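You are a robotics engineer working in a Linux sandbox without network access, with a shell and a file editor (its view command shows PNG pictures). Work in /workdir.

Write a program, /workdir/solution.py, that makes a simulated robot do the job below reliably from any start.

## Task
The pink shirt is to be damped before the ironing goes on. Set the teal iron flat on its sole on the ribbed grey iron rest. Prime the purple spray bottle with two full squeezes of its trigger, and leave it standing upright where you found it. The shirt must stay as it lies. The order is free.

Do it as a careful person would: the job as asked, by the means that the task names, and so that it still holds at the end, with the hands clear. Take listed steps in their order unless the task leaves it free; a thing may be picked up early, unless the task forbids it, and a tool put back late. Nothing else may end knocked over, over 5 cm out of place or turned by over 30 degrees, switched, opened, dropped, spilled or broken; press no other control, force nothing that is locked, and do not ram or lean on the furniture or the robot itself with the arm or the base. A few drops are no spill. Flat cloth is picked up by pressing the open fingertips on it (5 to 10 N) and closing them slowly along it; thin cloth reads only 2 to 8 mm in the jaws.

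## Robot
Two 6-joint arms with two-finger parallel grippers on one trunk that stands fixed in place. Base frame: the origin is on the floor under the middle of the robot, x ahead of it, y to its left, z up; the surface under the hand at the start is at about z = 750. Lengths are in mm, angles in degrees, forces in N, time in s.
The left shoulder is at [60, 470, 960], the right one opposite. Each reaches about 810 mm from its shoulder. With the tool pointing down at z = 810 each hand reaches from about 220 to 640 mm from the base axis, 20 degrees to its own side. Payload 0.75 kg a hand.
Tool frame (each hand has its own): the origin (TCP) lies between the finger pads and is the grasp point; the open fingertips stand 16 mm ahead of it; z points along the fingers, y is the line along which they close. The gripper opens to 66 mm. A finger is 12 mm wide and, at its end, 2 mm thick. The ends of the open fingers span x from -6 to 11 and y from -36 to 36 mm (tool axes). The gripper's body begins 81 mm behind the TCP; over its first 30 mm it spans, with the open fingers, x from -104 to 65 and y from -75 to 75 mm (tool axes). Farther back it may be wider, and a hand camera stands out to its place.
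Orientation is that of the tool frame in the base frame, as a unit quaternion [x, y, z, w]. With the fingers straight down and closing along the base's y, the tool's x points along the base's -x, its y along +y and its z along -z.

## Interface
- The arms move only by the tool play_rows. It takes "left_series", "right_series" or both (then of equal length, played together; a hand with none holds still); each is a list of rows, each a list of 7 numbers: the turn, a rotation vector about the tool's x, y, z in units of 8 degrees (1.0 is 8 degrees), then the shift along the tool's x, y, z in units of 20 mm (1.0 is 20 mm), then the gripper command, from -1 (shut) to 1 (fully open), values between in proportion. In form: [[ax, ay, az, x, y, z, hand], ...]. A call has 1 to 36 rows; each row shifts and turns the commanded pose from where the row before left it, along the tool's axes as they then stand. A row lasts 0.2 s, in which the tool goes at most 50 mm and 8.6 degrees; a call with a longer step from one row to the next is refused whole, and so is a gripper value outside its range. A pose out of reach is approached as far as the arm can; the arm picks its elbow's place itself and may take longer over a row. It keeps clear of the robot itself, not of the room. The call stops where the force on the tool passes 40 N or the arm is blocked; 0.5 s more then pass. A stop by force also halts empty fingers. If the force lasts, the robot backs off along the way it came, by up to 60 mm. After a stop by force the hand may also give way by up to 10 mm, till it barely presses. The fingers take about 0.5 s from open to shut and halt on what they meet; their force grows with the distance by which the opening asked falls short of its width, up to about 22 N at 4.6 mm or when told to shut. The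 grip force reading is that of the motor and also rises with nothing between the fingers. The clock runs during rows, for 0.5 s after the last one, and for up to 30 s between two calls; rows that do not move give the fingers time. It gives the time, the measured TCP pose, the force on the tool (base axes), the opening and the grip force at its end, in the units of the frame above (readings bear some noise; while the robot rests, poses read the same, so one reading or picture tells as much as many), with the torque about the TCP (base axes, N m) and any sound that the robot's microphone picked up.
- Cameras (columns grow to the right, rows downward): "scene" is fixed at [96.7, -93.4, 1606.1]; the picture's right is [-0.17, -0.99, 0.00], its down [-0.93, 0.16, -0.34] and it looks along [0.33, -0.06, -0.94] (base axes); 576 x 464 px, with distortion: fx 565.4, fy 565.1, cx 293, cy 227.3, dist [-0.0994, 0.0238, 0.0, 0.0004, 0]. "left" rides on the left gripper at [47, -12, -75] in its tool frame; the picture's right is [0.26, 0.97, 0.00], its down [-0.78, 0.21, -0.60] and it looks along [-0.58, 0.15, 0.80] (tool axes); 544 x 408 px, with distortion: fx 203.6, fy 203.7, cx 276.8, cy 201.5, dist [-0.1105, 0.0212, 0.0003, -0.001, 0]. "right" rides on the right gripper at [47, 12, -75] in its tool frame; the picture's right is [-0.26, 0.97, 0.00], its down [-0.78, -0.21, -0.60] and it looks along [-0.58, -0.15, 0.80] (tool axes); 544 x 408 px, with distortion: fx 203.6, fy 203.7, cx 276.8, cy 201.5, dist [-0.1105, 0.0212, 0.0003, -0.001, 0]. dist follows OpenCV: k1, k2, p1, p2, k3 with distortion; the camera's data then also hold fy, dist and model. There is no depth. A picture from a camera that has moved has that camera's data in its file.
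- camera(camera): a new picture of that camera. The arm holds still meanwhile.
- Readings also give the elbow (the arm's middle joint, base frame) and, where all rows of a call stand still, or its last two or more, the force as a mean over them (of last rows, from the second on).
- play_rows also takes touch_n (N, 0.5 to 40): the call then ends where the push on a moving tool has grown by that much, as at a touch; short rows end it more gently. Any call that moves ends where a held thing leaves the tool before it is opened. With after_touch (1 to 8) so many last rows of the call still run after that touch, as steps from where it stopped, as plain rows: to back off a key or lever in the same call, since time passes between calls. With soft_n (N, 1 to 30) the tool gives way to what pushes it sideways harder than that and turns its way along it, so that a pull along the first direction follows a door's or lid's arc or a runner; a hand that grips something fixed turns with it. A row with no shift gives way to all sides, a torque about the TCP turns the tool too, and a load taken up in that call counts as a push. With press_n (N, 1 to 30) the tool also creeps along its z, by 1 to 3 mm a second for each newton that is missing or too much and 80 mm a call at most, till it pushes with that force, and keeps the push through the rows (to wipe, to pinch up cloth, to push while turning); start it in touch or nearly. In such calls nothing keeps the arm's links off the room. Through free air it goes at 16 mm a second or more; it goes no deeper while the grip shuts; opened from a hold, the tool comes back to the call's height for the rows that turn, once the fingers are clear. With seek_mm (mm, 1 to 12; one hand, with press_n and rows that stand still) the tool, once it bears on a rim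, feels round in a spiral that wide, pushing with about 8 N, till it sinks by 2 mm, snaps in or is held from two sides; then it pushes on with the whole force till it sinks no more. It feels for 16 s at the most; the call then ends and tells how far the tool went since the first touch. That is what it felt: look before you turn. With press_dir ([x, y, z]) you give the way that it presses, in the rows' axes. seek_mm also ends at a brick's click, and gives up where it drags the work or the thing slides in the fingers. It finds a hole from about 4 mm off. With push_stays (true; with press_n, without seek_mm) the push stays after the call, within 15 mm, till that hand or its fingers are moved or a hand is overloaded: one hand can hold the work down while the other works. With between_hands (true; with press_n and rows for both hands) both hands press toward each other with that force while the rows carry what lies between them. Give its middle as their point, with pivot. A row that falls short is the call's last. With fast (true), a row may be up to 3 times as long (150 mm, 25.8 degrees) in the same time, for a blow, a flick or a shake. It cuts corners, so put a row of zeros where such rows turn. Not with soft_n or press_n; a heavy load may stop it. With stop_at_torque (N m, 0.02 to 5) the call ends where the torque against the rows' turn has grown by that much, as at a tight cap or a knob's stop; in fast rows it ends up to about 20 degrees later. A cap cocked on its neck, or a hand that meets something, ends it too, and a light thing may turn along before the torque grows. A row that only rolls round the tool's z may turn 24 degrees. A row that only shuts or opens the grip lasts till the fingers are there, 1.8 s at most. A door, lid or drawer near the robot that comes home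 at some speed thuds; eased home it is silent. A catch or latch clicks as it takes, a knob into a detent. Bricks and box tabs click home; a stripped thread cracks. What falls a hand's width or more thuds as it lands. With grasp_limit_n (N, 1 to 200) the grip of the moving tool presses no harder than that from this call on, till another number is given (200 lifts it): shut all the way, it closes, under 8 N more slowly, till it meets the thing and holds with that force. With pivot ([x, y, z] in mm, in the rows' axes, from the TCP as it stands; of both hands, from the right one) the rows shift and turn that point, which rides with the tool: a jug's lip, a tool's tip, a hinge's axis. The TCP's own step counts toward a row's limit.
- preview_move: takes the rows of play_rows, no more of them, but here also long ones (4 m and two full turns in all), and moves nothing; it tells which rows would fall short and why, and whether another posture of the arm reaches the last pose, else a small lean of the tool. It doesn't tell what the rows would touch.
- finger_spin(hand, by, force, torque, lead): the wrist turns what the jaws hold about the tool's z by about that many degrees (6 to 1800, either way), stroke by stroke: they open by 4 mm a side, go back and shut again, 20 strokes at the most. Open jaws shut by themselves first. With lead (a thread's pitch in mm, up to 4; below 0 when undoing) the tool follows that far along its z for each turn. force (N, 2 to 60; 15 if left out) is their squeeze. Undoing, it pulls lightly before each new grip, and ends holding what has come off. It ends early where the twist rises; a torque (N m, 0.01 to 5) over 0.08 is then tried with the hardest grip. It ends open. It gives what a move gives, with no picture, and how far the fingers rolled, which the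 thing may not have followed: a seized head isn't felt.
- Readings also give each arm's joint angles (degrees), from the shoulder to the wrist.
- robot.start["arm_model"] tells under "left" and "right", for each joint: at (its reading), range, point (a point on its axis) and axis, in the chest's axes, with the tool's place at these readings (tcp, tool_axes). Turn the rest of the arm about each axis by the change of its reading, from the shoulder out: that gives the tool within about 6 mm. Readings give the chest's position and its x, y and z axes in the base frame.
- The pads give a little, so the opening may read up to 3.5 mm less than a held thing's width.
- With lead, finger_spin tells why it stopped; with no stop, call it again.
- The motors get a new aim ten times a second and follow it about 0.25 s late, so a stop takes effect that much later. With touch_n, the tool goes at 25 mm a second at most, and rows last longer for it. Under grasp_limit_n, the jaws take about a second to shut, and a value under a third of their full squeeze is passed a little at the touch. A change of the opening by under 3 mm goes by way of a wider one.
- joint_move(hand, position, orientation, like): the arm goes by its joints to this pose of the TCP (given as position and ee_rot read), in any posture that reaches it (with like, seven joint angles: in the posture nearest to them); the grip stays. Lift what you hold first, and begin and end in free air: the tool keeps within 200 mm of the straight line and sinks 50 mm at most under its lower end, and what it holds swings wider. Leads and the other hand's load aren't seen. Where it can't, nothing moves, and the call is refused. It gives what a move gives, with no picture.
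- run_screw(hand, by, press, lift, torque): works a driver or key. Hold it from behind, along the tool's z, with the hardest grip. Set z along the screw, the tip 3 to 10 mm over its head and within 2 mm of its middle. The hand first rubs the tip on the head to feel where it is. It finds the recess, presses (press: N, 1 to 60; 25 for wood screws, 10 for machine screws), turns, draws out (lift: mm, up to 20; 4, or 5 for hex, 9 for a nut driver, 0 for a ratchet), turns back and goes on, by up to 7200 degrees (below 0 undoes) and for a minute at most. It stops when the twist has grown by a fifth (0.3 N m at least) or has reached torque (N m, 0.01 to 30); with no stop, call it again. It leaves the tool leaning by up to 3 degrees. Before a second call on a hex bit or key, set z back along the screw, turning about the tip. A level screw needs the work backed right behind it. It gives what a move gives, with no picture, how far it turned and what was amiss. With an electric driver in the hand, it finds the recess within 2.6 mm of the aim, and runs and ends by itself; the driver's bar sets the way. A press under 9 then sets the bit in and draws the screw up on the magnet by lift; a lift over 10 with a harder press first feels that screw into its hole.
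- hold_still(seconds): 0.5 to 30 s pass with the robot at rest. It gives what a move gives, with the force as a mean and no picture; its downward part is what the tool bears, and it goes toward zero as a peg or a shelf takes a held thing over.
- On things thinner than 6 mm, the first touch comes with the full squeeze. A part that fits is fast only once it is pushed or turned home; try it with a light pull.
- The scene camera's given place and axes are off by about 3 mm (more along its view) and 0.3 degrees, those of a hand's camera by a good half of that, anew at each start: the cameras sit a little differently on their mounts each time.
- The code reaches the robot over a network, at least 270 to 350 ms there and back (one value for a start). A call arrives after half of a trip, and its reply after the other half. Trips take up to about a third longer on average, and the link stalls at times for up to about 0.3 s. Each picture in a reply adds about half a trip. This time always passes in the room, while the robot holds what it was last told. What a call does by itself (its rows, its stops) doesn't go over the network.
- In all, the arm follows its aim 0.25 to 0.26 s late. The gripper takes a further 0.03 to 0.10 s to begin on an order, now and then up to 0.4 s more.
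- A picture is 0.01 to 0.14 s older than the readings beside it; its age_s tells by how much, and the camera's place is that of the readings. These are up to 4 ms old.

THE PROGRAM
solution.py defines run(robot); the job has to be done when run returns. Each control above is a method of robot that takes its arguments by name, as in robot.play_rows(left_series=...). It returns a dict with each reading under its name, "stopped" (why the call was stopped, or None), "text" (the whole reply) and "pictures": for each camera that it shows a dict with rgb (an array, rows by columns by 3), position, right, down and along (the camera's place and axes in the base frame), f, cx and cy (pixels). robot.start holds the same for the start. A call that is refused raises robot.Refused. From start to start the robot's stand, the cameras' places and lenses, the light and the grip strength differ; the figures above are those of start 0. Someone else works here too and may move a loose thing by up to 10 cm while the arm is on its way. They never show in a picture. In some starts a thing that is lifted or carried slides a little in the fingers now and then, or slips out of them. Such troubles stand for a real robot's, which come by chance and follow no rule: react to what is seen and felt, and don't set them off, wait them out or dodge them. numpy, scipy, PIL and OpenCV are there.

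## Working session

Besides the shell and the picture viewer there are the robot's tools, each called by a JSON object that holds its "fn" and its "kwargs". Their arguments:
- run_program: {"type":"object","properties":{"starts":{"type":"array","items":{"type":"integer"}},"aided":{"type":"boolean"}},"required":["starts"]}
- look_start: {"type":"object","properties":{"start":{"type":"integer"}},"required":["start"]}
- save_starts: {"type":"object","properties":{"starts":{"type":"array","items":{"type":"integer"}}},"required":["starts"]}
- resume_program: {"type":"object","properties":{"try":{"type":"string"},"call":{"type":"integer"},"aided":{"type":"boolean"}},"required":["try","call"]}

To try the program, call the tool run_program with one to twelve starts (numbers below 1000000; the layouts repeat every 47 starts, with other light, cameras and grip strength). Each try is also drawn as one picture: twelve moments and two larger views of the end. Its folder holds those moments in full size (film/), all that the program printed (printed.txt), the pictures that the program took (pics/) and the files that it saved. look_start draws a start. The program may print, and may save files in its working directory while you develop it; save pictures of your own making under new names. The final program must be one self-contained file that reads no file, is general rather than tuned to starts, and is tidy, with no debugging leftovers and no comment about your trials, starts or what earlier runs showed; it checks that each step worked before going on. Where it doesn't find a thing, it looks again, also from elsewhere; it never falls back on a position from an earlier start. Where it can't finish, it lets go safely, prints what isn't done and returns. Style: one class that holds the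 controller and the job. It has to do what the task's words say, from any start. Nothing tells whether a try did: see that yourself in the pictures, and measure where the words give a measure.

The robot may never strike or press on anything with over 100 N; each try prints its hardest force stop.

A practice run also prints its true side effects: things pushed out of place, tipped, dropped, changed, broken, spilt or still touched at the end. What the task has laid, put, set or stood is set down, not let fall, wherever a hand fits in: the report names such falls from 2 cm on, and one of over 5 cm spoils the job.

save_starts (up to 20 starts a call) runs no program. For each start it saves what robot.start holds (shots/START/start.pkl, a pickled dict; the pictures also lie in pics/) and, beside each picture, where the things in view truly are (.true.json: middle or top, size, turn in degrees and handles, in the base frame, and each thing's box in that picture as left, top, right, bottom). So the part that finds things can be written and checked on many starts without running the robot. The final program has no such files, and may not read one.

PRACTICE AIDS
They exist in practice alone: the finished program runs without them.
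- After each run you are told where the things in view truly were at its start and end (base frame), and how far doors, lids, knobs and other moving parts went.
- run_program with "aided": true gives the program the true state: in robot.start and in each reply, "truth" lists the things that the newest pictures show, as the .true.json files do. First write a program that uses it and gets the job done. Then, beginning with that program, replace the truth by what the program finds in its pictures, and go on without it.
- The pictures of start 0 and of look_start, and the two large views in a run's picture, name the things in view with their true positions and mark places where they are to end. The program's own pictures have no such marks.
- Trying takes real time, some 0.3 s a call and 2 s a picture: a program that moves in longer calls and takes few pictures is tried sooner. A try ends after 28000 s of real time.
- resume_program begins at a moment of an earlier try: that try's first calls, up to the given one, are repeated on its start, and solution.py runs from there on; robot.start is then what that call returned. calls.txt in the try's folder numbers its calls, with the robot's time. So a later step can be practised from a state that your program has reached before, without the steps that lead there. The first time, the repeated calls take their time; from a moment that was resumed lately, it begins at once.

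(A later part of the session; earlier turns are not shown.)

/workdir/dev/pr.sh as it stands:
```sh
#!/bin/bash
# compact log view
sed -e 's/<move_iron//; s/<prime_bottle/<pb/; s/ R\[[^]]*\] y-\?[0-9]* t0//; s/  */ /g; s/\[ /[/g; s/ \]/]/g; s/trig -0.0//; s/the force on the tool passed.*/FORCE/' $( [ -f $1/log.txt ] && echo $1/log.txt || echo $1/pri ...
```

{"fn": "run_program", "kwargs": {"starts": [19,1,22,23,24,25,26,27,28,29,30,31], "aided": true}}

```text
start 19: the program ran to its end; ended at 147 s after 74 calls; force stops 0; side effects: none; picture: runs/023_start19/film.png
truly, at the start (base frame, mm): iron middle [560.0, -7.0, 817.0], turned 179.0 degrees; silicone iron rest middle [460.0, -130.0, 755.0], turned -90.0 degrees; linen spray trigger middle [550.0, 139.0, 930.0], turned to -0.0 degrees (shut 0.0, open 20.0); linen spray middle [550.0, 108.0, 862.0], turned -90.0 degrees; heat dial middle [575.0, -7.0, 817.0], turned to 0.0 degrees (shut 0.0, open 270.0); iron plug middle [410.0, -420.0, 755.0], turned 0.0 degrees; socket switch middle [482.0, -413.0, 752.0], turned to 12.0 degrees (shut -12.0, open 12.0); cord guard middle [702.0, -10.0, 842.0], turned to -10.0 degrees (shut -10.0, open 100.0)
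truly, at the end (base frame, mm): iron middle [474.0, -134.0, 820.0], turned 97.0 degrees; silicone iron rest middle [460.0, -130.0, 755.0], turned -90.0 degrees; linen spray trigger middle [540.0, 143.0, 930.0], turned to -0.0 degrees (shut 0.0, open 20.0); iron plug middle [410.0, -420.0, 755.0], turned 0.0 degrees; cord guard middle [492.0, -271.0, 860.0], turned to -9.9 degrees (shut -10.0, open 100.0); socket switch middle [482.0, -413.0, 752.0], turned to 12.0 degrees (shut -12.0, open 12.0)
truly, parts that move: linen spray trigger turns from 0 (shut) to 20 (open) degrees: -0 at the start, -0 to 20 on the way, -0 at the end; heat dial turns from 0 (shut) to 270 (open) degrees: 0 at the start, 0 to 0 on the way, 0 at the end; socket switch turns from -12 (shut) to 12 (open) degrees: 12 at the start, 12 to 12 on the way, 12 at the end; cord guard turns from -10 (shut) to 100 (open) degrees: -10 at the start, -10 to -7.4 on the way, -9.9 at the end
Setback: the iron's handle has crept toward the fingertips
RES iron [ -3.5 -14. ] bottle [-3.8  5.   9.1] squeezes 2 clicks 2

start 1: the program ran to its end; ended at 154 s after 76 calls; force stops 0; side effects: none; picture: runs/023_start1/film.png
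truly, at the start (base frame, mm): iron middle [560.0, -7.0, 817.0], turned 179.0 degrees; silicone iron rest middle [460.0, -130.0, 755.0], turned -90.0 degrees; linen spray trigger middle [550.0, 139.0, 930.0], turned to -0.0 degrees (shut 0.0, open 20.0); linen spray middle [550.0, 108.0, 862.0], turned -90.0 degrees; heat dial middle [575.0, -7.0, 817.0], turned to 0.0 degrees (shut 0.0, open 270.0); iron plug middle [410.0, -420.0, 755.0], turned 0.0 degrees; socket switch middle [482.0, -413.0, 752.0], turned to 12.0 degrees (shut -12.0, open 12.0); cord guard middle [702.0, -10.0, 842.0], turned to -10.0 degrees (shut -10.0, open 100.0)
truly, at the end (base frame, mm): iron middle [464.0, -136.0, 820.0], turned 96.0 degrees; silicone iron rest middle [460.0, -131.0, 755.0], turned -90.0 degrees; linen spray trigger middle [551.0, 138.0, 930.0], turned to -0.0 degrees (shut 0.0, open 20.0); iron plug middle [410.0, -420.0, 755.0], turned 0.0 degrees; cord guard middle [478.0, -274.0, 860.0], turned to -9.8 degrees (shut -10.0, open 100.0); socket switch middle [482.0, -413.0, 752.0], turned to 12.0 degrees (shut -12.0, open 12.0)
truly, parts that move: linen spray trigger turns from 0 (shut) to 20 (open) degrees: -0 at the start, -0 to 20 on the way, -0 at the end; heat dial turns from 0 (shut) to 270 (open) degrees: 0 at the start, 0 to 0 on the way, 0 at the end; socket switch turns from -12 (shut) to 12 (open) degrees: 12 at the start, 12 to 12 on the way, 12 at the end; cord guard turns from -10 (shut) to 100 (open) degrees: -10 at the start, -10 to -5.6 on the way, -9.8 at the end
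RES iron [-4.9 -4.3] bottle [-0.5 -1.2 -2. ] squeezes 2 clicks 2

start 22: the program ran to its end; ended at 129 s after 68 calls; force stops 0; side effects: none; picture: runs/023_start22/film.png
truly, at the start (base frame, mm): iron middle [510.0, -57.0, 817.0], turned 179.0 degrees; silicone iron rest middle [410.0, -180.0, 755.0], turned -90.0 degrees; linen spray trigger middle [500.0, 89.0, 930.0], turned to -0.0 degrees (shut 0.0, open 20.0); linen spray middle [500.0, 58.0, 862.0], turned -90.0 degrees; heat dial middle [525.0, -57.0, 817.0], turned to 0.0 degrees (shut 0.0, open 270.0); iron plug middle [360.0, -470.0, 755.0], turned 0.0 degrees; cord guard middle [652.0, -60.0, 842.0], turned to -10.0 degrees (shut -10.0, open 100.0); socket switch middle [432.0, -463.0, 752.0], turned to 12.0 degrees (shut -12.0, open 12.0)
truly, at the end (base frame, mm): iron middle [413.0, -188.0, 820.0], turned 90.0 degrees; silicone iron rest middle [409.0, -181.0, 755.0], turned -90.0 degrees; linen spray trigger middle [497.0, 100.0, 930.0], turned to -0.0 degrees (shut 0.0, open 20.0); cord guard middle [413.0, -327.0, 863.0], turned to -5.1 degrees (shut -10.0, open 100.0); iron plug middle [360.0, -470.0, 755.0], turned 0.0 degrees; socket switch middle [432.0, -463.0, 752.0], turned to 12.0 degrees (shut -12.0, open 12.0); heat dial middle [413.0, -203.0, 822.0], turned to 0.0 degrees (shut 0.0, open 270.0)
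truly, parts that move: linen spray trigger turns from 0 (shut) to 20 (open) degrees: -0 at the start, -0 to 20 on the way, -0 at the end; heat dial turns from 0 (shut) to 270 (open) degrees: 0 at the start, 0 to 0 on the way, 0 at the end; cord guard turns from -10 (shut) to 100 (open) degrees: -10 at the start, -10 to -2.9 on the way, -5.1 at the end; socket switch turns from -12 (shut) to 12 (open) degrees: 12 at the start, 12 to 12 on the way, 12 at the end
RES iron [-4.7 -2.8] bottle [-0.3 11.5  3.8] squeezes 2 clicks 2

start 23: the program ran to its end; ended at 133 s after 66 calls; force stops 0; side effects: none; picture: runs/023_start23/film.png
truly, at the start (base frame, mm): iron middle [510.0, -7.0, 817.0], turned 179.0 degrees; silicone iron rest middle [410.0, -130.0, 755.0], turned -90.0 degrees; linen spray trigger middle [500.0, 139.0, 930.0], turned to -0.0 degrees (shut 0.0, open 20.0); linen spray middle [500.0, 108.0, 862.0], turned -90.0 degrees; heat dial middle [525.0, -7.0, 817.0], turned to 0.0 degrees (shut 0.0, open 270.0); cord guard middle [652.0, -10.0, 842.0], turned to -10.0 degrees (shut -10.0, open 100.0); iron plug middle [360.0, -420.0, 755.0], turned 0.0 degrees; socket switch middle [432.0, -413.0, 752.0], turned to 12.0 degrees (shut -12.0, open 12.0)
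truly, at the end (base frame, mm): iron middle [412.0, -130.0, 820.0], turned 88.0 degrees; silicone iron rest middle [410.0, -130.0, 755.0], turned -90.0 degrees; linen spray trigger middle [499.0, 148.0, 930.0], turned to -0.0 degrees (shut 0.0, open 20.0); cord guard middle [409.0, -269.0, 864.0], turned to -3.4 degrees (shut -10.0, open 100.0); iron plug middle [360.0, -420.0, 755.0], turned 0.0 degrees; socket switch middle [432.0, -413.0, 752.0], turned to 12.0 degrees (shut -12.0, open 12.0)
truly, parts that move: linen spray trigger turns from 0 (shut) to 20 (open) degrees: -0 at the start, -0 to 20 on the way, -0 at the end; heat dial turns from 0 (shut) to 270 (open) degrees: 0 at the start, 0 to 0 on the way, 0 at the end; cord guard turns from -10 (shut) to 100 (open) degrees: -10 at the start, -10 to -3.4 on the way, -3.4 at the end; socket switch turns from -12 (shut) to 12 (open) degrees: 12 at the start, 12 to 12 on the way, 12 at the end
RES iron [ 0.6 -3.1] bottle [-1.3  9.   0.3] squeezes 2 clicks 2

start 24: the program ran to its end; ended at 141 s after 73 calls; force stops 0; side effects: none; picture: runs/023_start24/film.png
truly, at the start (base frame, mm): iron middle [460.0, -107.0, 817.0], turned 179.0 degrees; silicone iron rest middle [360.0, -230.0, 755.0], turned -90.0 degrees; linen spray trigger middle [450.0, 39.0, 930.0], turned to -0.0 degrees (shut 0.0, open 20.0); linen spray middle [450.0, 8.0, 862.0], turned -90.0 degrees; heat dial middle [475.0, -107.0, 817.0], turned to 0.0 degrees (shut 0.0, open 270.0); cord guard middle [602.0, -110.0, 842.0], turned to -10.0 degrees (shut -10.0, open 100.0); socket switch middle [382.0, -513.0, 752.0], turned to 12.0 degrees (shut -12.0, open 12.0); iron plug middle [310.0, -520.0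, 755.0], turned 0.0 degrees
truly, at the end (base frame, mm): iron middle [346.0, -230.0, 820.0], turned 92.0 degrees; silicone iron rest middle [360.0, -230.0, 755.0], turned -90.0 degrees; linen spray trigger middle [450.0, 36.0, 930.0], turned to -0.0 degrees (shut 0.0, open 20.0); cord guard middle [351.0, -369.0, 860.0], turned to -9.1 degrees (shut -10.0, open 100.0); iron plug middle [310.0, -520.0, 755.0], turned 0.0 degrees; socket switch middle [382.0, -513.0, 752.0], turned to 12.0 degrees (shut -12.0, open 12.0); heat dial middle [346.0, -245.0, 822.0], turned to 0.0 degrees (shut 0.0, open 270.0)
truly, parts that move: linen spray trigger turns from 0 (shut) to 20 (open) degrees: -0 at the start, -0 to 20 on the way, -0 at the end; heat dial turns from 0 (shut) to 270 (open) degrees: 0 at the start, 0 to 0 on the way, 0 at the end; cord guard turns from -10 (shut) to 100 (open) degrees: -10 at the start, -10 to -9.1 on the way, -9.1 at the end; socket switch turns from -12 (shut) to 12 (open) degrees: 12 at the start, 12 to 12 on the way, 12 at the end
RES iron [ 3.3 10.3] bottle [-0.  -3.1 -0.7] squeezes 2 clicks 2

start 25: the program ran to its end; ended at 147 s after 74 calls; force stops 0; side effects: none; picture: runs/023_start25/film.png
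truly, at the start (base frame, mm): iron middle [560.0, -7.0, 817.0], turned 179.0 degrees; silicone iron rest middle [460.0, -130.0, 755.0], turned -90.0 degrees; linen spray trigger middle [550.0, 139.0, 930.0], turned to -0.0 degrees (shut 0.0, open 20.0); linen spray middle [550.0, 108.0, 862.0], turned -90.0 degrees; heat dial middle [575.0, -7.0, 817.0], turned to 0.0 degrees (shut 0.0, open 270.0); iron plug middle [410.0, -420.0, 755.0], turned 0.0 degrees; socket switch middle [482.0, -413.0, 752.0], turned to 12.0 degrees (shut -12.0, open 12.0); cord guard middle [702.0, -10.0, 842.0], turned to -10.0 degrees (shut -10.0, open 100.0)
truly, at the end (base frame, mm): iron middle [460.0, -141.0, 820.0], turned 98.0 degrees; silicone iron rest middle [460.0, -130.0, 755.0], turned -90.0 degrees; linen spray trigger middle [550.0, 138.0, 930.0], turned to -0.0 degrees (shut 0.0, open 20.0); iron plug middle [410.0, -420.0, 755.0], turned 0.0 degrees; cord guard middle [479.0, -279.0, 862.0], turned to -7.1 degrees (shut -10.0, open 100.0); socket switch middle [482.0, -413.0, 752.0], turned to 12.0 degrees (shut -12.0, open 12.0)
truly, parts that move: linen spray trigger turns from 0 (shut) to 20 (open) degrees: -0 at the start, -0 to 20 on the way, -0 at the end; heat dial turns from 0 (shut) to 270 (open) degrees: 0 at the start, 0 to 0 on the way, 0 at the end; socket switch turns from -12 (shut) to 12 (open) degrees: 12 at the start, 12 to 12 on the way, 12 at the end; cord guard turns from -10 (shut) to 100 (open) degrees: -10 at the start, -10 to -6.5 on the way, -7.1 at the end
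RES iron [-9.7  0.2] bottle [-0.8 -1.1 -1.5] squeezes 2 clicks 2

start 26: the program ran to its end; ended at 141 s after 70 calls; force stops 0; side effects: none; picture: runs/023_start26/film.png
truly, at the start (base frame, mm): iron middle [560.0, -57.0, 817.0], turned 179.0 degrees; silicone iron rest middle [460.0, -180.0, 755.0], turned -90.0 degrees; linen spray trigger middle [550.0, 89.0, 930.0], turned to -0.0 degrees (shut 0.0, open 20.0); iron plug middle [410.0, -470.0, 755.0], turned 0.0 degrees; linen spray middle [550.0, 58.0, 862.0], turned -90.0 degrees; socket switch middle [482.0, -463.0, 752.0], turned to 12.0 degrees (shut -12.0, open 12.0); heat dial middle [575.0, -57.0, 817.0], turned to 0.0 degrees (shut 0.0, open 270.0); cord guard middle [702.0, -60.0, 842.0], turned to -10.0 degrees (shut -10.0, open 100.0)
truly, at the end (base frame, mm): iron middle [460.0, -184.0, 820.0], turned 93.0 degrees; silicone iron rest middle [460.0, -180.0, 755.0], turned -90.0 degrees; linen spray trigger middle [536.0, 92.0, 930.0], turned to -0.0 degrees (shut 0.0, open 20.0); cord guard middle [467.0, -323.0, 863.0], turned to -4.9 degrees (shut -10.0, open 100.0); iron plug middle [410.0, -470.0, 755.0], turned 0.0 degrees; socket switch middle [482.0, -463.0, 752.0], turned to 12.0 degrees (shut -12.0, open 12.0); heat dial middle [461.0, -199.0, 822.0], turned to 0.0 degrees (shut 0.0, open 270.0)
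truly, parts that move: linen spray trigger turns from 0 (shut) to 20 (open) degrees: -0 at the start, -0 to 20 on the way, -0 at the end; socket switch turns from -12 (shut) to 12 (open) degrees: 12 at the start, 12 to 12 on the way, 12 at the end; heat dial turns from 0 (shut) to 270 (open) degrees: 0 at the start, 0 to 0 on the way, 0 at the end; cord guard turns from -10 (shut) to 100 (open) degrees: -10 at the start, -10 to -3.8 on the way, -4.9 at the end
RES iron [-2.2  0.5] bottle [-5.9  3.6 12.2] squeezes 2 clicks 2

start 27: the program ran to its end; ended at 213 s after 110 calls; force stops 0; side effects: none; picture: runs/023_start27/film.png
truly, at the start (base frame, mm): iron middle [460.0, -57.0, 817.0], turned 179.0 degrees; silicone iron rest middle [360.0, -180.0, 755.0], turned -90.0 degrees; linen spray trigger middle [450.0, 89.0, 930.0], turned to -0.0 degrees (shut 0.0, open 20.0); linen spray middle [450.0, 58.0, 862.0], turned -90.0 degrees; heat dial middle [475.0, -57.0, 817.0], turned to 0.0 degrees (shut 0.0, open 270.0); cord guard middle [602.0, -60.0, 842.0], turned to -10.0 degrees (shut -10.0, open 100.0); socket switch middle [382.0, -463.0, 752.0], turned to 12.0 degrees (shut -12.0, open 12.0); iron plug middle [310.0, -470.0, 755.0], turned 0.0 degrees; iron cord middle [496.0, -409.0, 616.0]
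truly, at the end (base frame, mm): iron middle [360.0, -180.0, 820.0], turned 91.0 degrees; silicone iron rest middle [360.0, -181.0, 755.0], turned -90.0 degrees; linen spray trigger middle [451.0, 94.0, 930.0], turned to -0.0 degrees (shut 0.0, open 20.0); cord guard middle [362.0, -319.0, 861.0], turned to -8.1 degrees (shut -10.0, open 100.0); iron plug middle [310.0, -470.0, 755.0], turned 0.0 degrees; socket switch middle [382.0, -463.0, 752.0], turned to 12.0 degrees (shut -12.0, open 12.0); heat dial middle [360.0, -195.0, 822.0], turned to 0.0 degrees (shut 0.0, open 270.0)
truly, parts that move: linen spray trigger turns from 0 (shut) to 20 (open) degrees: -0 at the start, -0 to 20 on the way, -0 at the end; heat dial turns from 0 (shut) to 270 (open) degrees: 0 at the start, 0 to 0 on the way, 0 at the end; cord guard turns from -10 (shut) to 100 (open) degrees: -10 at the start, -10 to -5.2 on the way, -8.1 at the end; socket switch turns from -12 (shut) to 12 (open) degrees: 12 at the start, 12 to 12 on the way, 12 at the end
Setback: stopped in row 6 (right hand): the held thing left the tool; the commanded pose is now the measured one
Setback: stopped in row 1 (right hand): the held thing left the tool; the commanded pose is now the measured one
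RES iron [ 1.4 -0.9] bottle [-0.4  4.5 -1.6] squeezes 2 clicks 2

start 28: the program ran to its end; ended at 133 s after 68 calls; force stops 0; side effects: none; picture: runs/023_start28/film.png
truly, at the start (base frame, mm): iron middle [510.0, -57.0, 817.0], turned 179.0 degrees; silicone iron rest middle [410.0, -180.0, 755.0], turned -90.0 degrees; linen spray trigger middle [500.0, 89.0, 930.0], turned to -0.0 degrees (shut 0.0, open 20.0); heat dial middle [525.0, -57.0, 817.0], turned to 0.0 degrees (shut 0.0, open 270.0); iron plug middle [360.0, -470.0, 755.0], turned 0.0 degrees; socket switch middle [432.0, -463.0, 752.0], turned to 12.0 degrees (shut -12.0, open 12.0); linen spray middle [500.0, 58.0, 862.0], turned -90.0 degrees; cord guard middle [652.0, -60.0, 842.0], turned to -10.0 degrees (shut -10.0, open 100.0); iron cord middle [546.0, -409.0, 616.0]
truly, at the end (base frame, mm): iron middle [403.0, -188.0, 820.0], turned 89.0 degrees; silicone iron rest middle [410.0, -180.0, 755.0], turned -90.0 degrees; linen spray trigger middle [494.0, 94.0, 930.0], turned to -0.0 degrees (shut 0.0, open 20.0); cord guard middle [400.0, -327.0, 862.0], turned to -6.7 degrees (shut -10.0, open 100.0); iron plug middle [360.0, -470.0, 755.0], turned 0.0 degrees; socket switch middle [432.0, -463.0, 752.0], turned to 12.0 degrees (shut -12.0, open 12.0); heat dial middle [403.0, -203.0, 822.0], turned to 0.0 degrees (shut 0.0, open 270.0)
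truly, parts that move: linen spray trigger turns from 0 (shut) to 20 (open) degrees: -0 at the start, -0 to 20 on the way, -0 at the end; heat dial turns from 0 (shut) to 270 (open) degrees: 0 at the start, 0 to 0 on the way, 0 at the end; socket switch turns from -12 (shut) to 12 (open) degrees: 12 at the start, 12 to 12 on the way, 12 at the end; cord guard turns from -10 (shut) to 100 (open) degrees: -10 at the start, -10 to -3.4 on the way, -6.7 at the end
RES iron [-6.7  6.1] bottle [-2.6  4.9  5. ] squeezes 2 clicks 2

start 29: the program ran to its end; ended at 195 s after 99 calls; force stops 0; side effects: none; picture: runs/023_start29/film.png
truly, at the start (base frame, mm): iron middle [510.0, -7.0, 817.0], turned 179.0 degrees; silicone iron rest middle [410.0, -130.0, 755.0], turned -90.0 degrees; linen spray trigger middle [500.0, 139.0, 930.0], turned to -0.0 degrees (shut 0.0, open 20.0); heat dial middle [525.0, -7.0, 817.0], turned to 0.0 degrees (shut 0.0, open 270.0); linen spray middle [500.0, 108.0, 862.0], turned -90.0 degrees; iron plug middle [360.0, -420.0, 755.0], turned 0.0 degrees; cord guard middle [652.0, -10.0, 842.0], turned to -10.0 degrees (shut -10.0, open 100.0); socket switch middle [432.0, -413.0, 752.0], turned to 12.0 degrees (shut -12.0, open 12.0)
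truly, at the end (base frame, mm): iron middle [410.0, -120.0, 820.0], turned 93.0 degrees; silicone iron rest middle [409.0, -131.0, 755.0], turned -90.0 degrees; linen spray trigger middle [499.0, 149.0, 930.0], turned to -0.0 degrees (shut 0.0, open 20.0); iron plug middle [360.0, -420.0, 755.0], turned 0.0 degrees; cord guard middle [417.0, -258.0, 863.0], turned to -3.7 degrees (shut -10.0, open 100.0); socket switch middle [432.0, -413.0, 752.0], turned to 12.0 degrees (shut -12.0, open 12.0)
truly, parts that move: linen spray trigger turns from 0 (shut) to 20 (open) degrees: -0 at the start, -0 to 20 on the way, -0 at the end; heat dial turns from 0 (shut) to 270 (open) degrees: 0 at the start, 0 to 0 on the way, 0 at the end; cord guard turns from -10 (shut) to 100 (open) degrees: -10 at the start, -10 to -0.7 on the way, -3.7 at the end; socket switch turns from -12 (shut) to 12 (open) degrees: 12 at the start, 12 to 12 on the way, 12 at the end
RES iron [11.3 -0.5] bottle [-0.8 10.6 -0. ] squeezes 2 clicks 2

start 30: the program ran to its end; ended at 397 s after 217 calls; force stops 0; side effects: none; picture: runs/023_start30/film.png
truly, at the start (base frame, mm): iron middle [560.0, -7.0, 817.0], turned 179.0 degrees; silicone iron rest middle [460.0, -130.0, 755.0], turned -90.0 degrees; linen spray trigger middle [550.0, 139.0, 930.0], turned to -0.0 degrees (shut 0.0, open 20.0); heat dial middle [575.0, -7.0, 817.0], turned to 0.0 degrees (shut 0.0, open 270.0); linen spray middle [550.0, 108.0, 862.0], turned -90.0 degrees; iron plug middle [410.0, -420.0, 755.0], turned 0.0 degrees; cord guard middle [702.0, -10.0, 842.0], turned to -10.0 degrees (shut -10.0, open 100.0); socket switch middle [482.0, -413.0, 752.0], turned to 12.0 degrees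 (shut -12.0, open 12.0)
truly, at the end (base frame, mm): iron middle [459.0, -118.0, 820.0], turned 97.0 degrees; silicone iron rest middle [458.0, -133.0, 755.0], turned -90.0 degrees; linen spray trigger middle [545.0, 137.0, 930.0], turned to -0.0 degrees (shut 0.0, open 20.0); iron plug middle [410.0, -420.0, 755.0], turned 0.0 degrees; cord guard middle [477.0, -256.0, 863.0], turned to -5.5 degrees (shut -10.0, open 100.0); socket switch middle [482.0, -413.0, 752.0], turned to 12.0 degrees (shut -12.0, open 12.0)
truly, parts that move: linen spray trigger turns from 0 (shut) to 20 (open) degrees: -0 at the start, -0 to 20 on the way, -0 at the end; heat dial turns from 0 (shut) to 270 (open) degrees: 0 at the start, 0 to 0 on the way, 0 at the end; cord guard turns from -10 (shut) to 100 (open) degrees: -10 at the start, -10 to 7.5 on the way, -5.5 at the end; socket switch turns from -12 (shut) to 12 (open) degrees: 12 at the start, 12 to 12 on the way, 12 at the end
Not done: the iron is not flat on the middle of its rest
RES iron [15.2 -0.6] bottle [-2.2 -1.5  3.4] squeezes 2 clicks 2

start 31: the program ran to its end; ended at 147 s after 77 calls; force stops 0; side effects: none; picture: runs/023_start31/film.png
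truly, at the start (base frame, mm): iron middle [560.0, -57.0, 817.0], turned 179.0 degrees; silicone iron rest middle [460.0, -180.0, 755.0], turned -90.0 degrees; linen spray trigger middle [550.0, 89.0, 930.0], turned to -0.0 degrees (shut 0.0, open 20.0); linen spray middle [550.0, 58.0, 862.0], turned -90.0 degrees; heat dial middle [575.0, -57.0, 817.0], turned to 0.0 degrees (shut 0.0, open 270.0); iron plug middle [410.0, -470.0, 755.0], turned 0.0 degrees; cord guard middle [702.0, -60.0, 842.0], turned to -10.0 degrees (shut -10.0, open 100.0)
truly, at the end (base frame, mm): iron middle [451.0, -181.0, 820.0], turned 89.0 degrees; silicone iron rest middle [460.0, -180.0, 755.0], turned -90.0 degrees; linen spray trigger middle [550.0, 91.0, 930.0], turned to -0.0 degrees (shut 0.0, open 20.0); cord guard middle [448.0, -320.0, 862.0], turned to -6.8 degrees (shut -10.0, open 100.0); iron plug middle [410.0, -470.0, 755.0], turned 0.0 degrees; socket switch middle [482.0, -463.0, 752.0], turned to 12.0 degrees (shut -12.0, open 12.0); heat dial middle [451.0, -196.0, 822.0], turned to 0.0 degrees (shut 0.0, open 270.0)
truly, parts that move: linen spray trigger turns from 0 (shut) to 20 (open) degrees: -0 at the start, -0 to 20 on the way, -0 at the end; heat dial turns from 0 (shut) to 270 (open) degrees: 0 at the start, 0 to 0 on the way, 0 at the end; cord guard turns from -10 (shut) to 100 (open) degrees: -10 at the start, -10 to -6.8 on the way, -6.8 at the end; socket switch turns from -12 (shut) to 12 (open) degrees: 12 at the start, 12 to 12 on the way, 12 at the end
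RES iron [-0.7  7.7] bottle [-0.7  1.5 -1.5] squeezes 2 clicks 2
```

```bash
cd /workdir; cat > dev/c.sh <<'EOF'
#!/bin/bash
# carry part of a log
dev/pr.sh $1 1,2000 400 | sed "/PLAN ('/,\$d" | sed 's/B\[[^]]*\] y-\?[0-9]* t[0-9]*//; s/settle<//; s/<let_go//; s/\[.stopped in row.*/STOP/' | grep -E "carry_iron r|set_down r|let_go r|Setback|PLAN|handle in|take_iron r n3|search 3|move_iron r" | cut -c1-${2:-150}
EOF
dev/c.sh runs/023_start30 | head -90; echo; dev/c.sh runs/023_start27 | head -24
```

```text
 search 3 [544.8 -6.3 753.1] yaw 178.3 tilt 6.6 share 0.89
PLAN right [-40. 40. 0.] 9 [450.5 -131.7 761.] yaw 89.8 tilt 0.0
 . 40.7 take_iron r n3 [595.5 -14.7 855.6] F [7 4 0] w 29.8 26.0 [40.4 51.9 60.2 -0.2 18.2 -117.4] I[560, -7, 817] y178 t6 z745   
 handle in tool [0.1 -1. -8.5] -17
 . 46.7 carry_iron r n23 [537.2 -93.6 858.9] F [-1 -3 -3] w 31.4 25.4 [50.7 43.6 76.9 -63.8 46.8 -23.5] I[523, -68, 820] y136 t2 z758   
 handle in tool [-0.2 -0.5 0.5] -13
 . 49.4 carry_iron r n6 [546.4 -86.5 882.6] F [-1 -1 -9] w 31.4 26.2 [50.4 43.5 71.6 -59. 49.4 -29.5] I[533, -61, 844] y135 t2 z781   
 . 51.4 carry_iron r n6 [527.5 -108.4 881.8] F [-3 -3 -12] w 31.4 26.3 [52.2 43.5 72.4 -59.3 59.5 -22.1] I[518, -82, 844] y124 t0 z785   
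 . 53.5 carry_iron r n6 [507.9 -129.1 884.6] F [5 7 -10] w 31.4 25.9 [53.5 43.5 72.5 -57.7 69. -14.9] I[504, -101, 848] y113 t1 z788   
 . 55.5 carry_iron r n6 [489.1 -147.1 889.8] F [-4 -5 -7] w 31.4 26.1 [54.3 44. 70.8 -55.1 78.6 -9.3] I[490, -119, 854] y102 t3 z792   
 . 57.0 carry_iron r n4 [488.1 -148.7 882.1] F [-2 -3 -9] w 31.3 25.7 [54.3 44.9 70.8 -54.9 78.8 -9.7] I[487, -122, 845] y102 t2 z784   
 . 59.1 carry_iron r n6 [473.3 -165. 884.6] F [4 6 -8] w 31.3 26.0 [54.2 46.6 67.5 -51.7 87.8 -4.2] I[477, -138, 848] y91 t0 z788   
 handle in tool [0.2 -0.5 2.1] -13
 . 61.6 set_down r n6 [472.5 -165.4 877.9] F [-9 -14 -7] w 31.3 26.3 [54.2 47. 68.1 -51.7 87.2 -3.6] I[477, -139, 841] y91 t0 z781   
 . 63.6 set_down r n6 [474.2 -162.9 872.4] F [-8 -13 -7] w 31.3 25.7 [54.2 48.1 67. -51.7 87.2 -3.2] I[478, -136, 836] y91 t1 z775   
 . 65.7 set_down r n6 [473. -164.3 866.9] F [-11 -15 -7] w 31.3 26.4 [54.2 48.2 67.9 -51.7 86.4 -2.6] I[477, -137, 830] y92 t1 z769   
 . 67.7 set_down r n6 [473. -164.2 858.6] F [-2 -6 -7] w 31.3 26.0 [54.2 49. 68.1 -51.7 85.7 -2.] I[477, -137, 822] y92 t1 z760   
 . 69.7 set_down r n6 [472.5 -163. 857.2] F [4 6 -4] w 31.3 25.6 [54.5 49.2 68.4 -52.3 85.6 -1.2] I[477, -136, 820] y92 t0 z761   
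 . 71.7 set_down r n6 [474.1 -162.7 857.3] F [-8 -4 1] w 31.2 25.6 [54.4 49.4 67.9 -52.3 85.6 -1.2] I[478, -136, 820] y92 t1 z761   
 . 73.3 let_go r n4 [474.3 -162.6 857.5] F [-8 -10 -1] w 31.2 25.8 [54.4 49.4 67.9 -52.3 85.6 -1.1] I[478, -136, 820] y91 t0 z761   
 . 75.9 let_go r n4 [476.4 -161.5 860.3] F [-7 -10 0] w 43.9 0.1 [54.4 49.4 67.5 -52.9 85.6 -0.8] I[478, -136, 820] y92 t0 z761   
 . 77.7 move_iron r n5 [472.9 -156.3 865.7] F [7 9 -3] w 43.9 0.0 [55.1 49.3 66.7 -53. 86.7 -0.4] I[478, -136, 820] y93 t0 z761   
 search 3 [468.4 -135.1 756.2] yaw 92.6 tilt 0.6 share 0.88
PLAN right [-20. -20. 180.] 2 [450.7 -135.3 761.] yaw 90.1 tilt 0.0
 . 106.6 take_iron r n3 [484.8 -150. 859.] F [2 2 0] w 29.0 26.0 [33.5 27.1 96.5 18.7 30.1 105.9] I[477, -135, 820] y93 t0 z761   
 handle in tool [0.4 -0.5 -10.] -14
 . 109.4 carry_iron r n7 [467.5 -155.6 859.6] F [7 1 -1] w 29.0 26.3 [35.1 24. 101.9 15.1 26.4 111.6] I[461, -140, 821] y92 t1 z761   
 handle in tool [0. -0.4 -9.8] -14
 . 111.9 carry_iron r n6 [463.9 -146.3 882.6] F [8 5 -11] w 28.9 26.0 [36.1 22.1 99.8 13.7 30.4 114.8] I[456, -122, 845] y96 t15 z756   
 . 113.5 carry_iron r n4 [464.1 -150.7 878.3] F [4 3 -14] w 28.9 26.2 [35.6 22.1 100.9 14.3 29.2 113.7] I[456, -126, 841] y96 t15 z752   
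 handle in tool [-0.4 -0.8 -8.4] -15
 . 116.1 set_down r n6 [464.6 -151.1 876.3] F [4 2 -9] w 28.9 25.8 [35.6 22.1 101.6 14.6 27.8 113.5] I[457, -126, 839] y96 t15 z749   
 . 118.1 set_down r n6 [465.5 -149.4 875.3] F [-5 -3 -7] w 28.9 26.3 [35.7 22.5 101. 14.9 28.1 113.] I[458, -125, 838] y96 t15 z749   
 . 120.1 set_down r n6 [465.5 -148.7 873.7] F [-6 -5 -7] w 28.9 25.6 [35.8 22.7 101.3 14.7 27.5 113.4] I[457, -125, 836] y96 t14 z749   
 . 122.1 set_down r n6 [466.2 -148.8 872.9] F [-6 -3 -4] w 28.9 26.2 [35.6 22.9 101.1 15.6 27.7 112.6] I[458, -125, 835] y96 t14 z749   
 . 123.7 let_go r n4 [466.1 -148.7 872.8] F [-2 2 -4] w 29.2 26.1 [35.6 22.9 101. 15.7 27.7 112.5] I[458, -125, 835] y96 t14 z749   
 . 125.3 let_go r n4 [465.2 -148.3 872.8] F [0 0 0] w 43.3 0.1 [35.6 22.9 101. 15.7 28. 112.4] I[456, -109, 820] y97 t0 z761   
 . 127.1 move_iron r n5 [461.8 -153.2 879.5] F [2 2 -3] w 43.3 0.1 [35.4 21.4 101.8 15.5 29.1 112.6] I[456, -109, 820] y97 t0 z761   
 search 3 [446.6 -108.9 756.3] yaw 97.3 tilt 0.6 share 0.90
PLAN right [-20. -20. 180.] 3 [450. -135.6 761.] yaw 90.2 tilt 0.0
 . 154.1 take_iron r n3 [464.2 -124.8 860.5] F [1 0 0] w 29.3 25.8 [36.8 27. 96.3 19.6 30.8 104.2] I[456, -109, 820] y97 t0 z761   
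 handle in tool [-0.4 -0.8 -8.5] -16
 . 156.6 carry_iron r n6 [464.6 -133.6 865.] F [10 9 1] w 29.5 26.0 [36.5 25.1 99. 18. 28.1 107.8] I[457, -115, 825] y96 t4 z758   
 handle in tool [-0.4 -0.7 -7.8] -15
 . 159.0 carry_iron r n5 [463.8 -144.5 878.] F [9 5 -11] w 29.6 25.6 [35.7 23.2 98.6 15.9 32.1 109.7] I[455, -120, 839] y98 t12 z756   
 . 160.6 carry_iron r n4 [465.1 -139.5 882.1] F [-1 -2 -11] w 29.6 26.0 [36. 23.2 98.2 16.2 31.5 109.8] I[457, -114, 843] y98 t13 z757   
 . 162.4 carry_iron r n5 [465.4 -151. 879.] F [9 6 -12] w 29.6 25.6 [35.4 22.2 100.5 14.7 29.7 113.3] I[458, -125, 841] y95 t13 z754   
 handle in tool [-0.2 -0.5 -5.8] -15
 . 164.9 set_down r n6 [466. -151.4 877.7] F [4 2 -8] w 29.6 26.4 [35.4 22.2 101. 14.8 28.6 113.1] I[459, -125, 839] y95 t14 z752   
 . 167.0 set_down r n6 [464.9 -150.7 874.1] F [-8 -6 -10] w 29.6 26.3 [35.4 22.6 101. 15.6 28.6 112.4] I[457, -124, 836] y95 t14 z749   
 . 169.0 set_down r n6 [465.5 -147.8 872.2] F [-7 -3 -5] w 29.6 26.6 [35.6 23. 101.1 16.5 27.7 111.8] I[458, -122, 834] y95 t12 z749   
 . 171.0 set_down r n6 [465.2 -147.2 871.5] F [-3 2 0] w 29.6 25.9 [35.7 23. 101.2 16.1 27.4 111.8] I[458, -122, 833] y95 t12 z749   
 . 172.6 let_go r n4 [465. -146.8 871.2] F [4 3 -3] w 29.6 26.1 [35.8 23. 101.3 16. 27.1 111.9] I[457, -122, 833] y95 t12 z749   
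 . 174.9 let_go r n4 [464.7 -146.2 871.4] F [4 4 -2] w 43.7 0.0 [35.8 23. 101.4 16.8 27. 111.3] I[458, -109, 820] y96 t0 z761   
 . 176.7 move_iron r n5 [460. -151.7 878.5] F [-4 -2 -2] w 43.7 0.2 [35.6 21.2 102.5 16.4 27.8 111.8] I[458, -109, 820] y96 t0 z761   
 search 3 [448.3 -108.2 756.5] yaw 95.6 tilt 0.6 share 0.89
PLAN right [-20. -20. 180.] 3 [449.9 -136. 761.] yaw 90.2 tilt 0.0
 . 201.6 take_iron r n3 [465.4 -123.8 860.2] F [5 3 0] w 29.5 25.9 [37.3 27.1 96.1 17.4 30.3 107.8] I[457, -109, 820] y96 t0 z761   
 handle in tool [-0.2 -0.9 -8.8] -15
 . 204.7 carry_iron r n9 [464.9 -144. 869.8] F [4 6 -1] w 29.5 26.2 [36.3 23.4 101. 14.7 26.9 113.2] I[458, -121, 831] y94 t9 z752   
 handle in tool [0.1 -0.9 -6.9] -14
 . 207.1 carry_iron r n5 [464.2 -156.9 876.9] F [2 3 -11] w 29.5 26.5 [35.2 22. 100.9 13.1 30.3 114.] I[457, -131, 839] y96 t13 z753   
 . 208.7 carry_iron r n4 [465.1 -154.1 880.6] F [7 5 -11] w 29.5 26.1 [35.3 21.7 100.8 13.8 29.9 113.6] I[458, -128, 842] y96 t14 z755   
 handle in tool [-0.3 -1.1 -5.7] -15
 . 211.2 set_down r n6 [465.3 -154.7 877.8] F [1 -2 -8] w 29.5 25.4 [35.3 21.9 101.3 13.8 28.9 113.6] I[458, -128, 840] y96 t14 z752   
 . 213.2 set_down r n6 [465.5 -153.3 874.5] F [-3 -2 -9] w 29.5 26.4 [35.4 22.4 101.3 14.1 28.4 113.4] I[458, -127, 836] y96 t14 z749   
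 . 215.2 set_down r n6 [465.1 -151.9 873.5] F [-6 -3 -6] w 29.5 26.3 [35.5 22.4 101.7 15.3 27.4 112.3] I[457, -126, 836] y96 t13 z749   
 . 217.2 set_down r n6 [466.2 -149.5 872.2] F [-2 2 0] w 29.4 26.0 [35.5 23.1 100.7 15.1 28.5 112.1] I[458, -125, 834] y96 t12 z751   
 . 219.3 set_down r n6 [466.8 -148.6 870.8] F [0 4 0] w 29.3 25.6 [35.7 23. 101.3 15. 26.8 112.2] I[458, -124, 833] y96 t11 z751   
 . 220.9 let_go r n4 [466. -148.2 871.] F [0 0 -3] w 29.3 26.0 [35.9 23. 101.3 14.6 26.9 112.4] I[457, -124, 833] y96 t11 z751   
 . 223.1 let_go r n4 [464.1 -146.8 870.3] F [-6 -3 -3] w 44.3 0.0 [36. 23. 101.4 15.5 27.1 111.8] I[456, -111, 820] y97 t0 z761   
 . 224.9 move_iron r n5 [459.4 -149.7 877.3] F [1 2 -1] w 44.3 0.0 [35.9 21.5 102.3 15.5 27.8 111.9] I[456, -111, 820] y97 t0 z761   
 search 3 [446.4 -110.6 757.] yaw 96.9 tilt 0.6 share 0.91
PLAN right [-20. -20. 180.] 3 [449.7 -136.8 761.] yaw 90.2 tilt 0.0
 . 251.9 take_iron r n3 [463.4 -126. 859.9] F [-3 -1 0] w 29.4 25.5 [36.9 26.9 96.7 19.2 30.5 104.9] I[455, -111, 820] y97 t0 z761   
 handle in tool [0.5 -0.6 -9.1] -15
 . 254.4 carry_iron r n6 [464.2 -136. 865.2] F [2 4 -2] w 29.4 25.5 [36.3 25. 99.1 18.3 28.6 107.4] I[456, -117, 826] y96 t5 z757   
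 handle in tool [-0.4 -0.6 -8.4] -15
 . 256.8 carry_iron r n5 [462.8 -142.3 876.] F [9 6 -11] w 29.5 25.5 [36. 23.6 98.5 15.6 31.9 109.9] I[454, -118, 838] y99 t12 z754   
 . 258.6 carry_iron r n5 [463.3 -153.4 879.2] F [10 9 -12] w 29.5 26.2 [35.4 21.7 101.3 14.5 29.4 113.6] I[456, -128, 842] y95 t13 z755   
 handle in tool [0.4 -0.7 -6.4] -14
 . 261.1 set_down r n6 [463.3 -153.6 877.4] F [-1 0 -10] w 29.5 25.7 [35.3 21.7 101.9 15.4 28.3 112.5] I[456, -127, 840] y95 t14 z752   
 . 263.1 set_down r n6 [466.6 -153.8 874.2] F [4 2 -9] w 29.5 26.4 [35.3 22.4 101.5 14.3 27.9 113.8] I[460, -128, 837] y95 t13 z749   
 . 265.3 set_down r n6 [465.8 -152.6 873.7] F [2 2 -5] w 29.5 26.0 [35.3 22.4 101.7 15.4 27.6 112.4] I[459, -127, 836] y95 t13 z750   
 . 267.3 set_down r n6 [465.5 -152.1 873.3] F [-4 0 -3] w 29.5 25.9 [35.3 22.4 101.8 15.9 27.3 112.] I[458, -126, 836] y95 t13 z750   
 . 268.9 let_go r n4 [464.9 -152.1 873.2] F [0 2 -4] w 29.5 25.9 [35.3 22.4 101.8 16. 27.6 111.7] I[458, -127, 836] y95 t13 z750   
 . 271.3 let_go r n4 [467. -153.1 874.4] F [5 4 0] w 44.2 0.0 [35.1 22.3 101.8 16.3 27.2 111.3] I[461, -113, 820] y99 t0 z761   
 . 273.5 move_iron r n6 [464.2 -157.7 883.7] F [0 1 -1] w 44.2 0.0 [34.7 20.5 102.7 16.4 27.9 110.9] I[461, -113, 820] y99 t0 z761   
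 search 3 [452.1 -112.5 756.5] yaw 98.6 tilt 0.6 share 0.90
PLAN right [-25. -15. 180.] 3 [449.6 -137.3 761.] yaw 90.2 tilt 0.0

 search 3 [458.2 -56.6 751.7] yaw 178.5 tilt 5.4 share 0.86
PLAN right [-35. 30. 0.] 9 [363.1 -182.9 761.] yaw 90.1 tilt 0.0
 . 28.2 take_iron r n3 [487.4 -57.1 851.2] F [0 0 1] w 29.1 33.0 [42.6 34.6 89.6 14.9 16.8 -138.3] I[460, -56, 817] y178 t6 z745   
 handle in tool [0.4 -1. -8.8] -16
 . 32.3 carry_iron r n13 [461.4 -96.8 855.4] F [7 9 -2] w 29.1 32.9 [47.9 28. 100.9 -47.6 18.9 -58.] I[436, -86, 819] y156 t3 z753   
 handle in tool [0.3 -0.9 -8.1] -17
 . 35.0 carry_iron r n6 [457.7 -99. 874.6] F [1 0 -11] w 29.1 33.0 [48.2 25.4 100.4 -40.2 22.3 -65.] I[434, -89, 838] y154 t3 z773   
 . 37.1 carry_iron r n6 [446.5 -117.6 879.3] F [3 4 -13] w 29.1 32.8 [50.9 23.5 103.1 -51.4 29.8 -44.] I[425, -103, 842] y143 t2 z779   
 . 39.3 carry_iron r n6 [433.3 -136.2 880.2] F [1 2 -12] w 29.1 33.3 [53.5 22.7 104.8 -55.4 38.3 -30.5] I[414, -118, 843] y132 t2 z782   
 . 41.3 carry_iron r n6 [415.8 -154.6 879.7] F [-1 -2 -10] w 29.1 32.8 [56.1 22.5 105.4 -54.3 47.5 -21.2] I[399, -133, 842] y121 t2 z781   
 . 43.9 carry_iron r n6 [404.8 -169.9 890.5] F [-2 1 7] w 0.0 25.6 [57.9 21.9 104.7 -53. 56.3 -13.] I[404, -148, 823] y128 t9 z747   STOP
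Setback: stopped in row 6 (right hand): the held thing left the tool; the commanded pose is now the measured one
 . 45.6 let_go r n4 [404.7 -169.1 890.8] F [2 5 2] w 0.0 25.7 [58. 21.9 104.7 -53. 56.1 -13.3] I[401, -149, 822] y130 t5 z753   
 . 48.4 let_go r n4 [409.8 -167. 902.5] F [4 5 9] w 43.4 0.1 [57.8 21. 104.4 -54.5 56.2 -13.4] I[396, -150, 820] y129 t0 z761   
 . 50.4 move_iron r n6 [401.7 -164.5 909.3] F [1 0 -1] w 44.6 0.1 [58.7 19.6 104.5 -52.9 57. -14.7] I[396, -150, 820] y129 t0 z761   
 search 3 [399.2 -150.5 753.4] yaw 128.9 tilt 0.3 share 0.91
PLAN right [-10. -5. 180.] 5 [363.2 -183.1 761.] yaw 90.3 tilt 0.0
 . 78.7 take_iron r n3 [407. -161.5 856.6] F [-2 0 0] w 29.1 32.3 [39.5 23.8 97.9 6.8 48.8 85.] I[397, -150, 821] y128 t2 z758   
 handle in tool [-0.1 -0.4 -8.7] -13
 . 81.5 carry_iron r n7 [397.6 -171.9 856.1] F [-1 -2 -3] w 29.1 32.8 [40.1 21.1 102.6 4.2 45.6 95.9] I[390, -159, 820] y120 t0 z760   
 handle in tool [-0. -0.2 -9.] -16
 . 84.2 carry_iron r n6 [395.7 -171.5 884.9] F [9 7 -10] w 29.1 32.9 [40.2 18.1 101. 4.3 50.3 98.] I[387, -157, 850] y119 t4 z782   
 . 86.2 carry_iron r n5 [386.3 -180.6 880.8] F [6 6 -11] w 29.1 32.7 [41. 16.2 104.8 1.6 48. 109.1] I[380, -164, 846] y110 t4 z779   
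 . 88.0 carry_iron r n5 [375.7 -186.7 892.8] F [2 2 0] w 0.2 25.9 [42.2 12.2 108.5 -0.9 46.4 121.3] I[377, -163, 820] y105 t0 z761   
```

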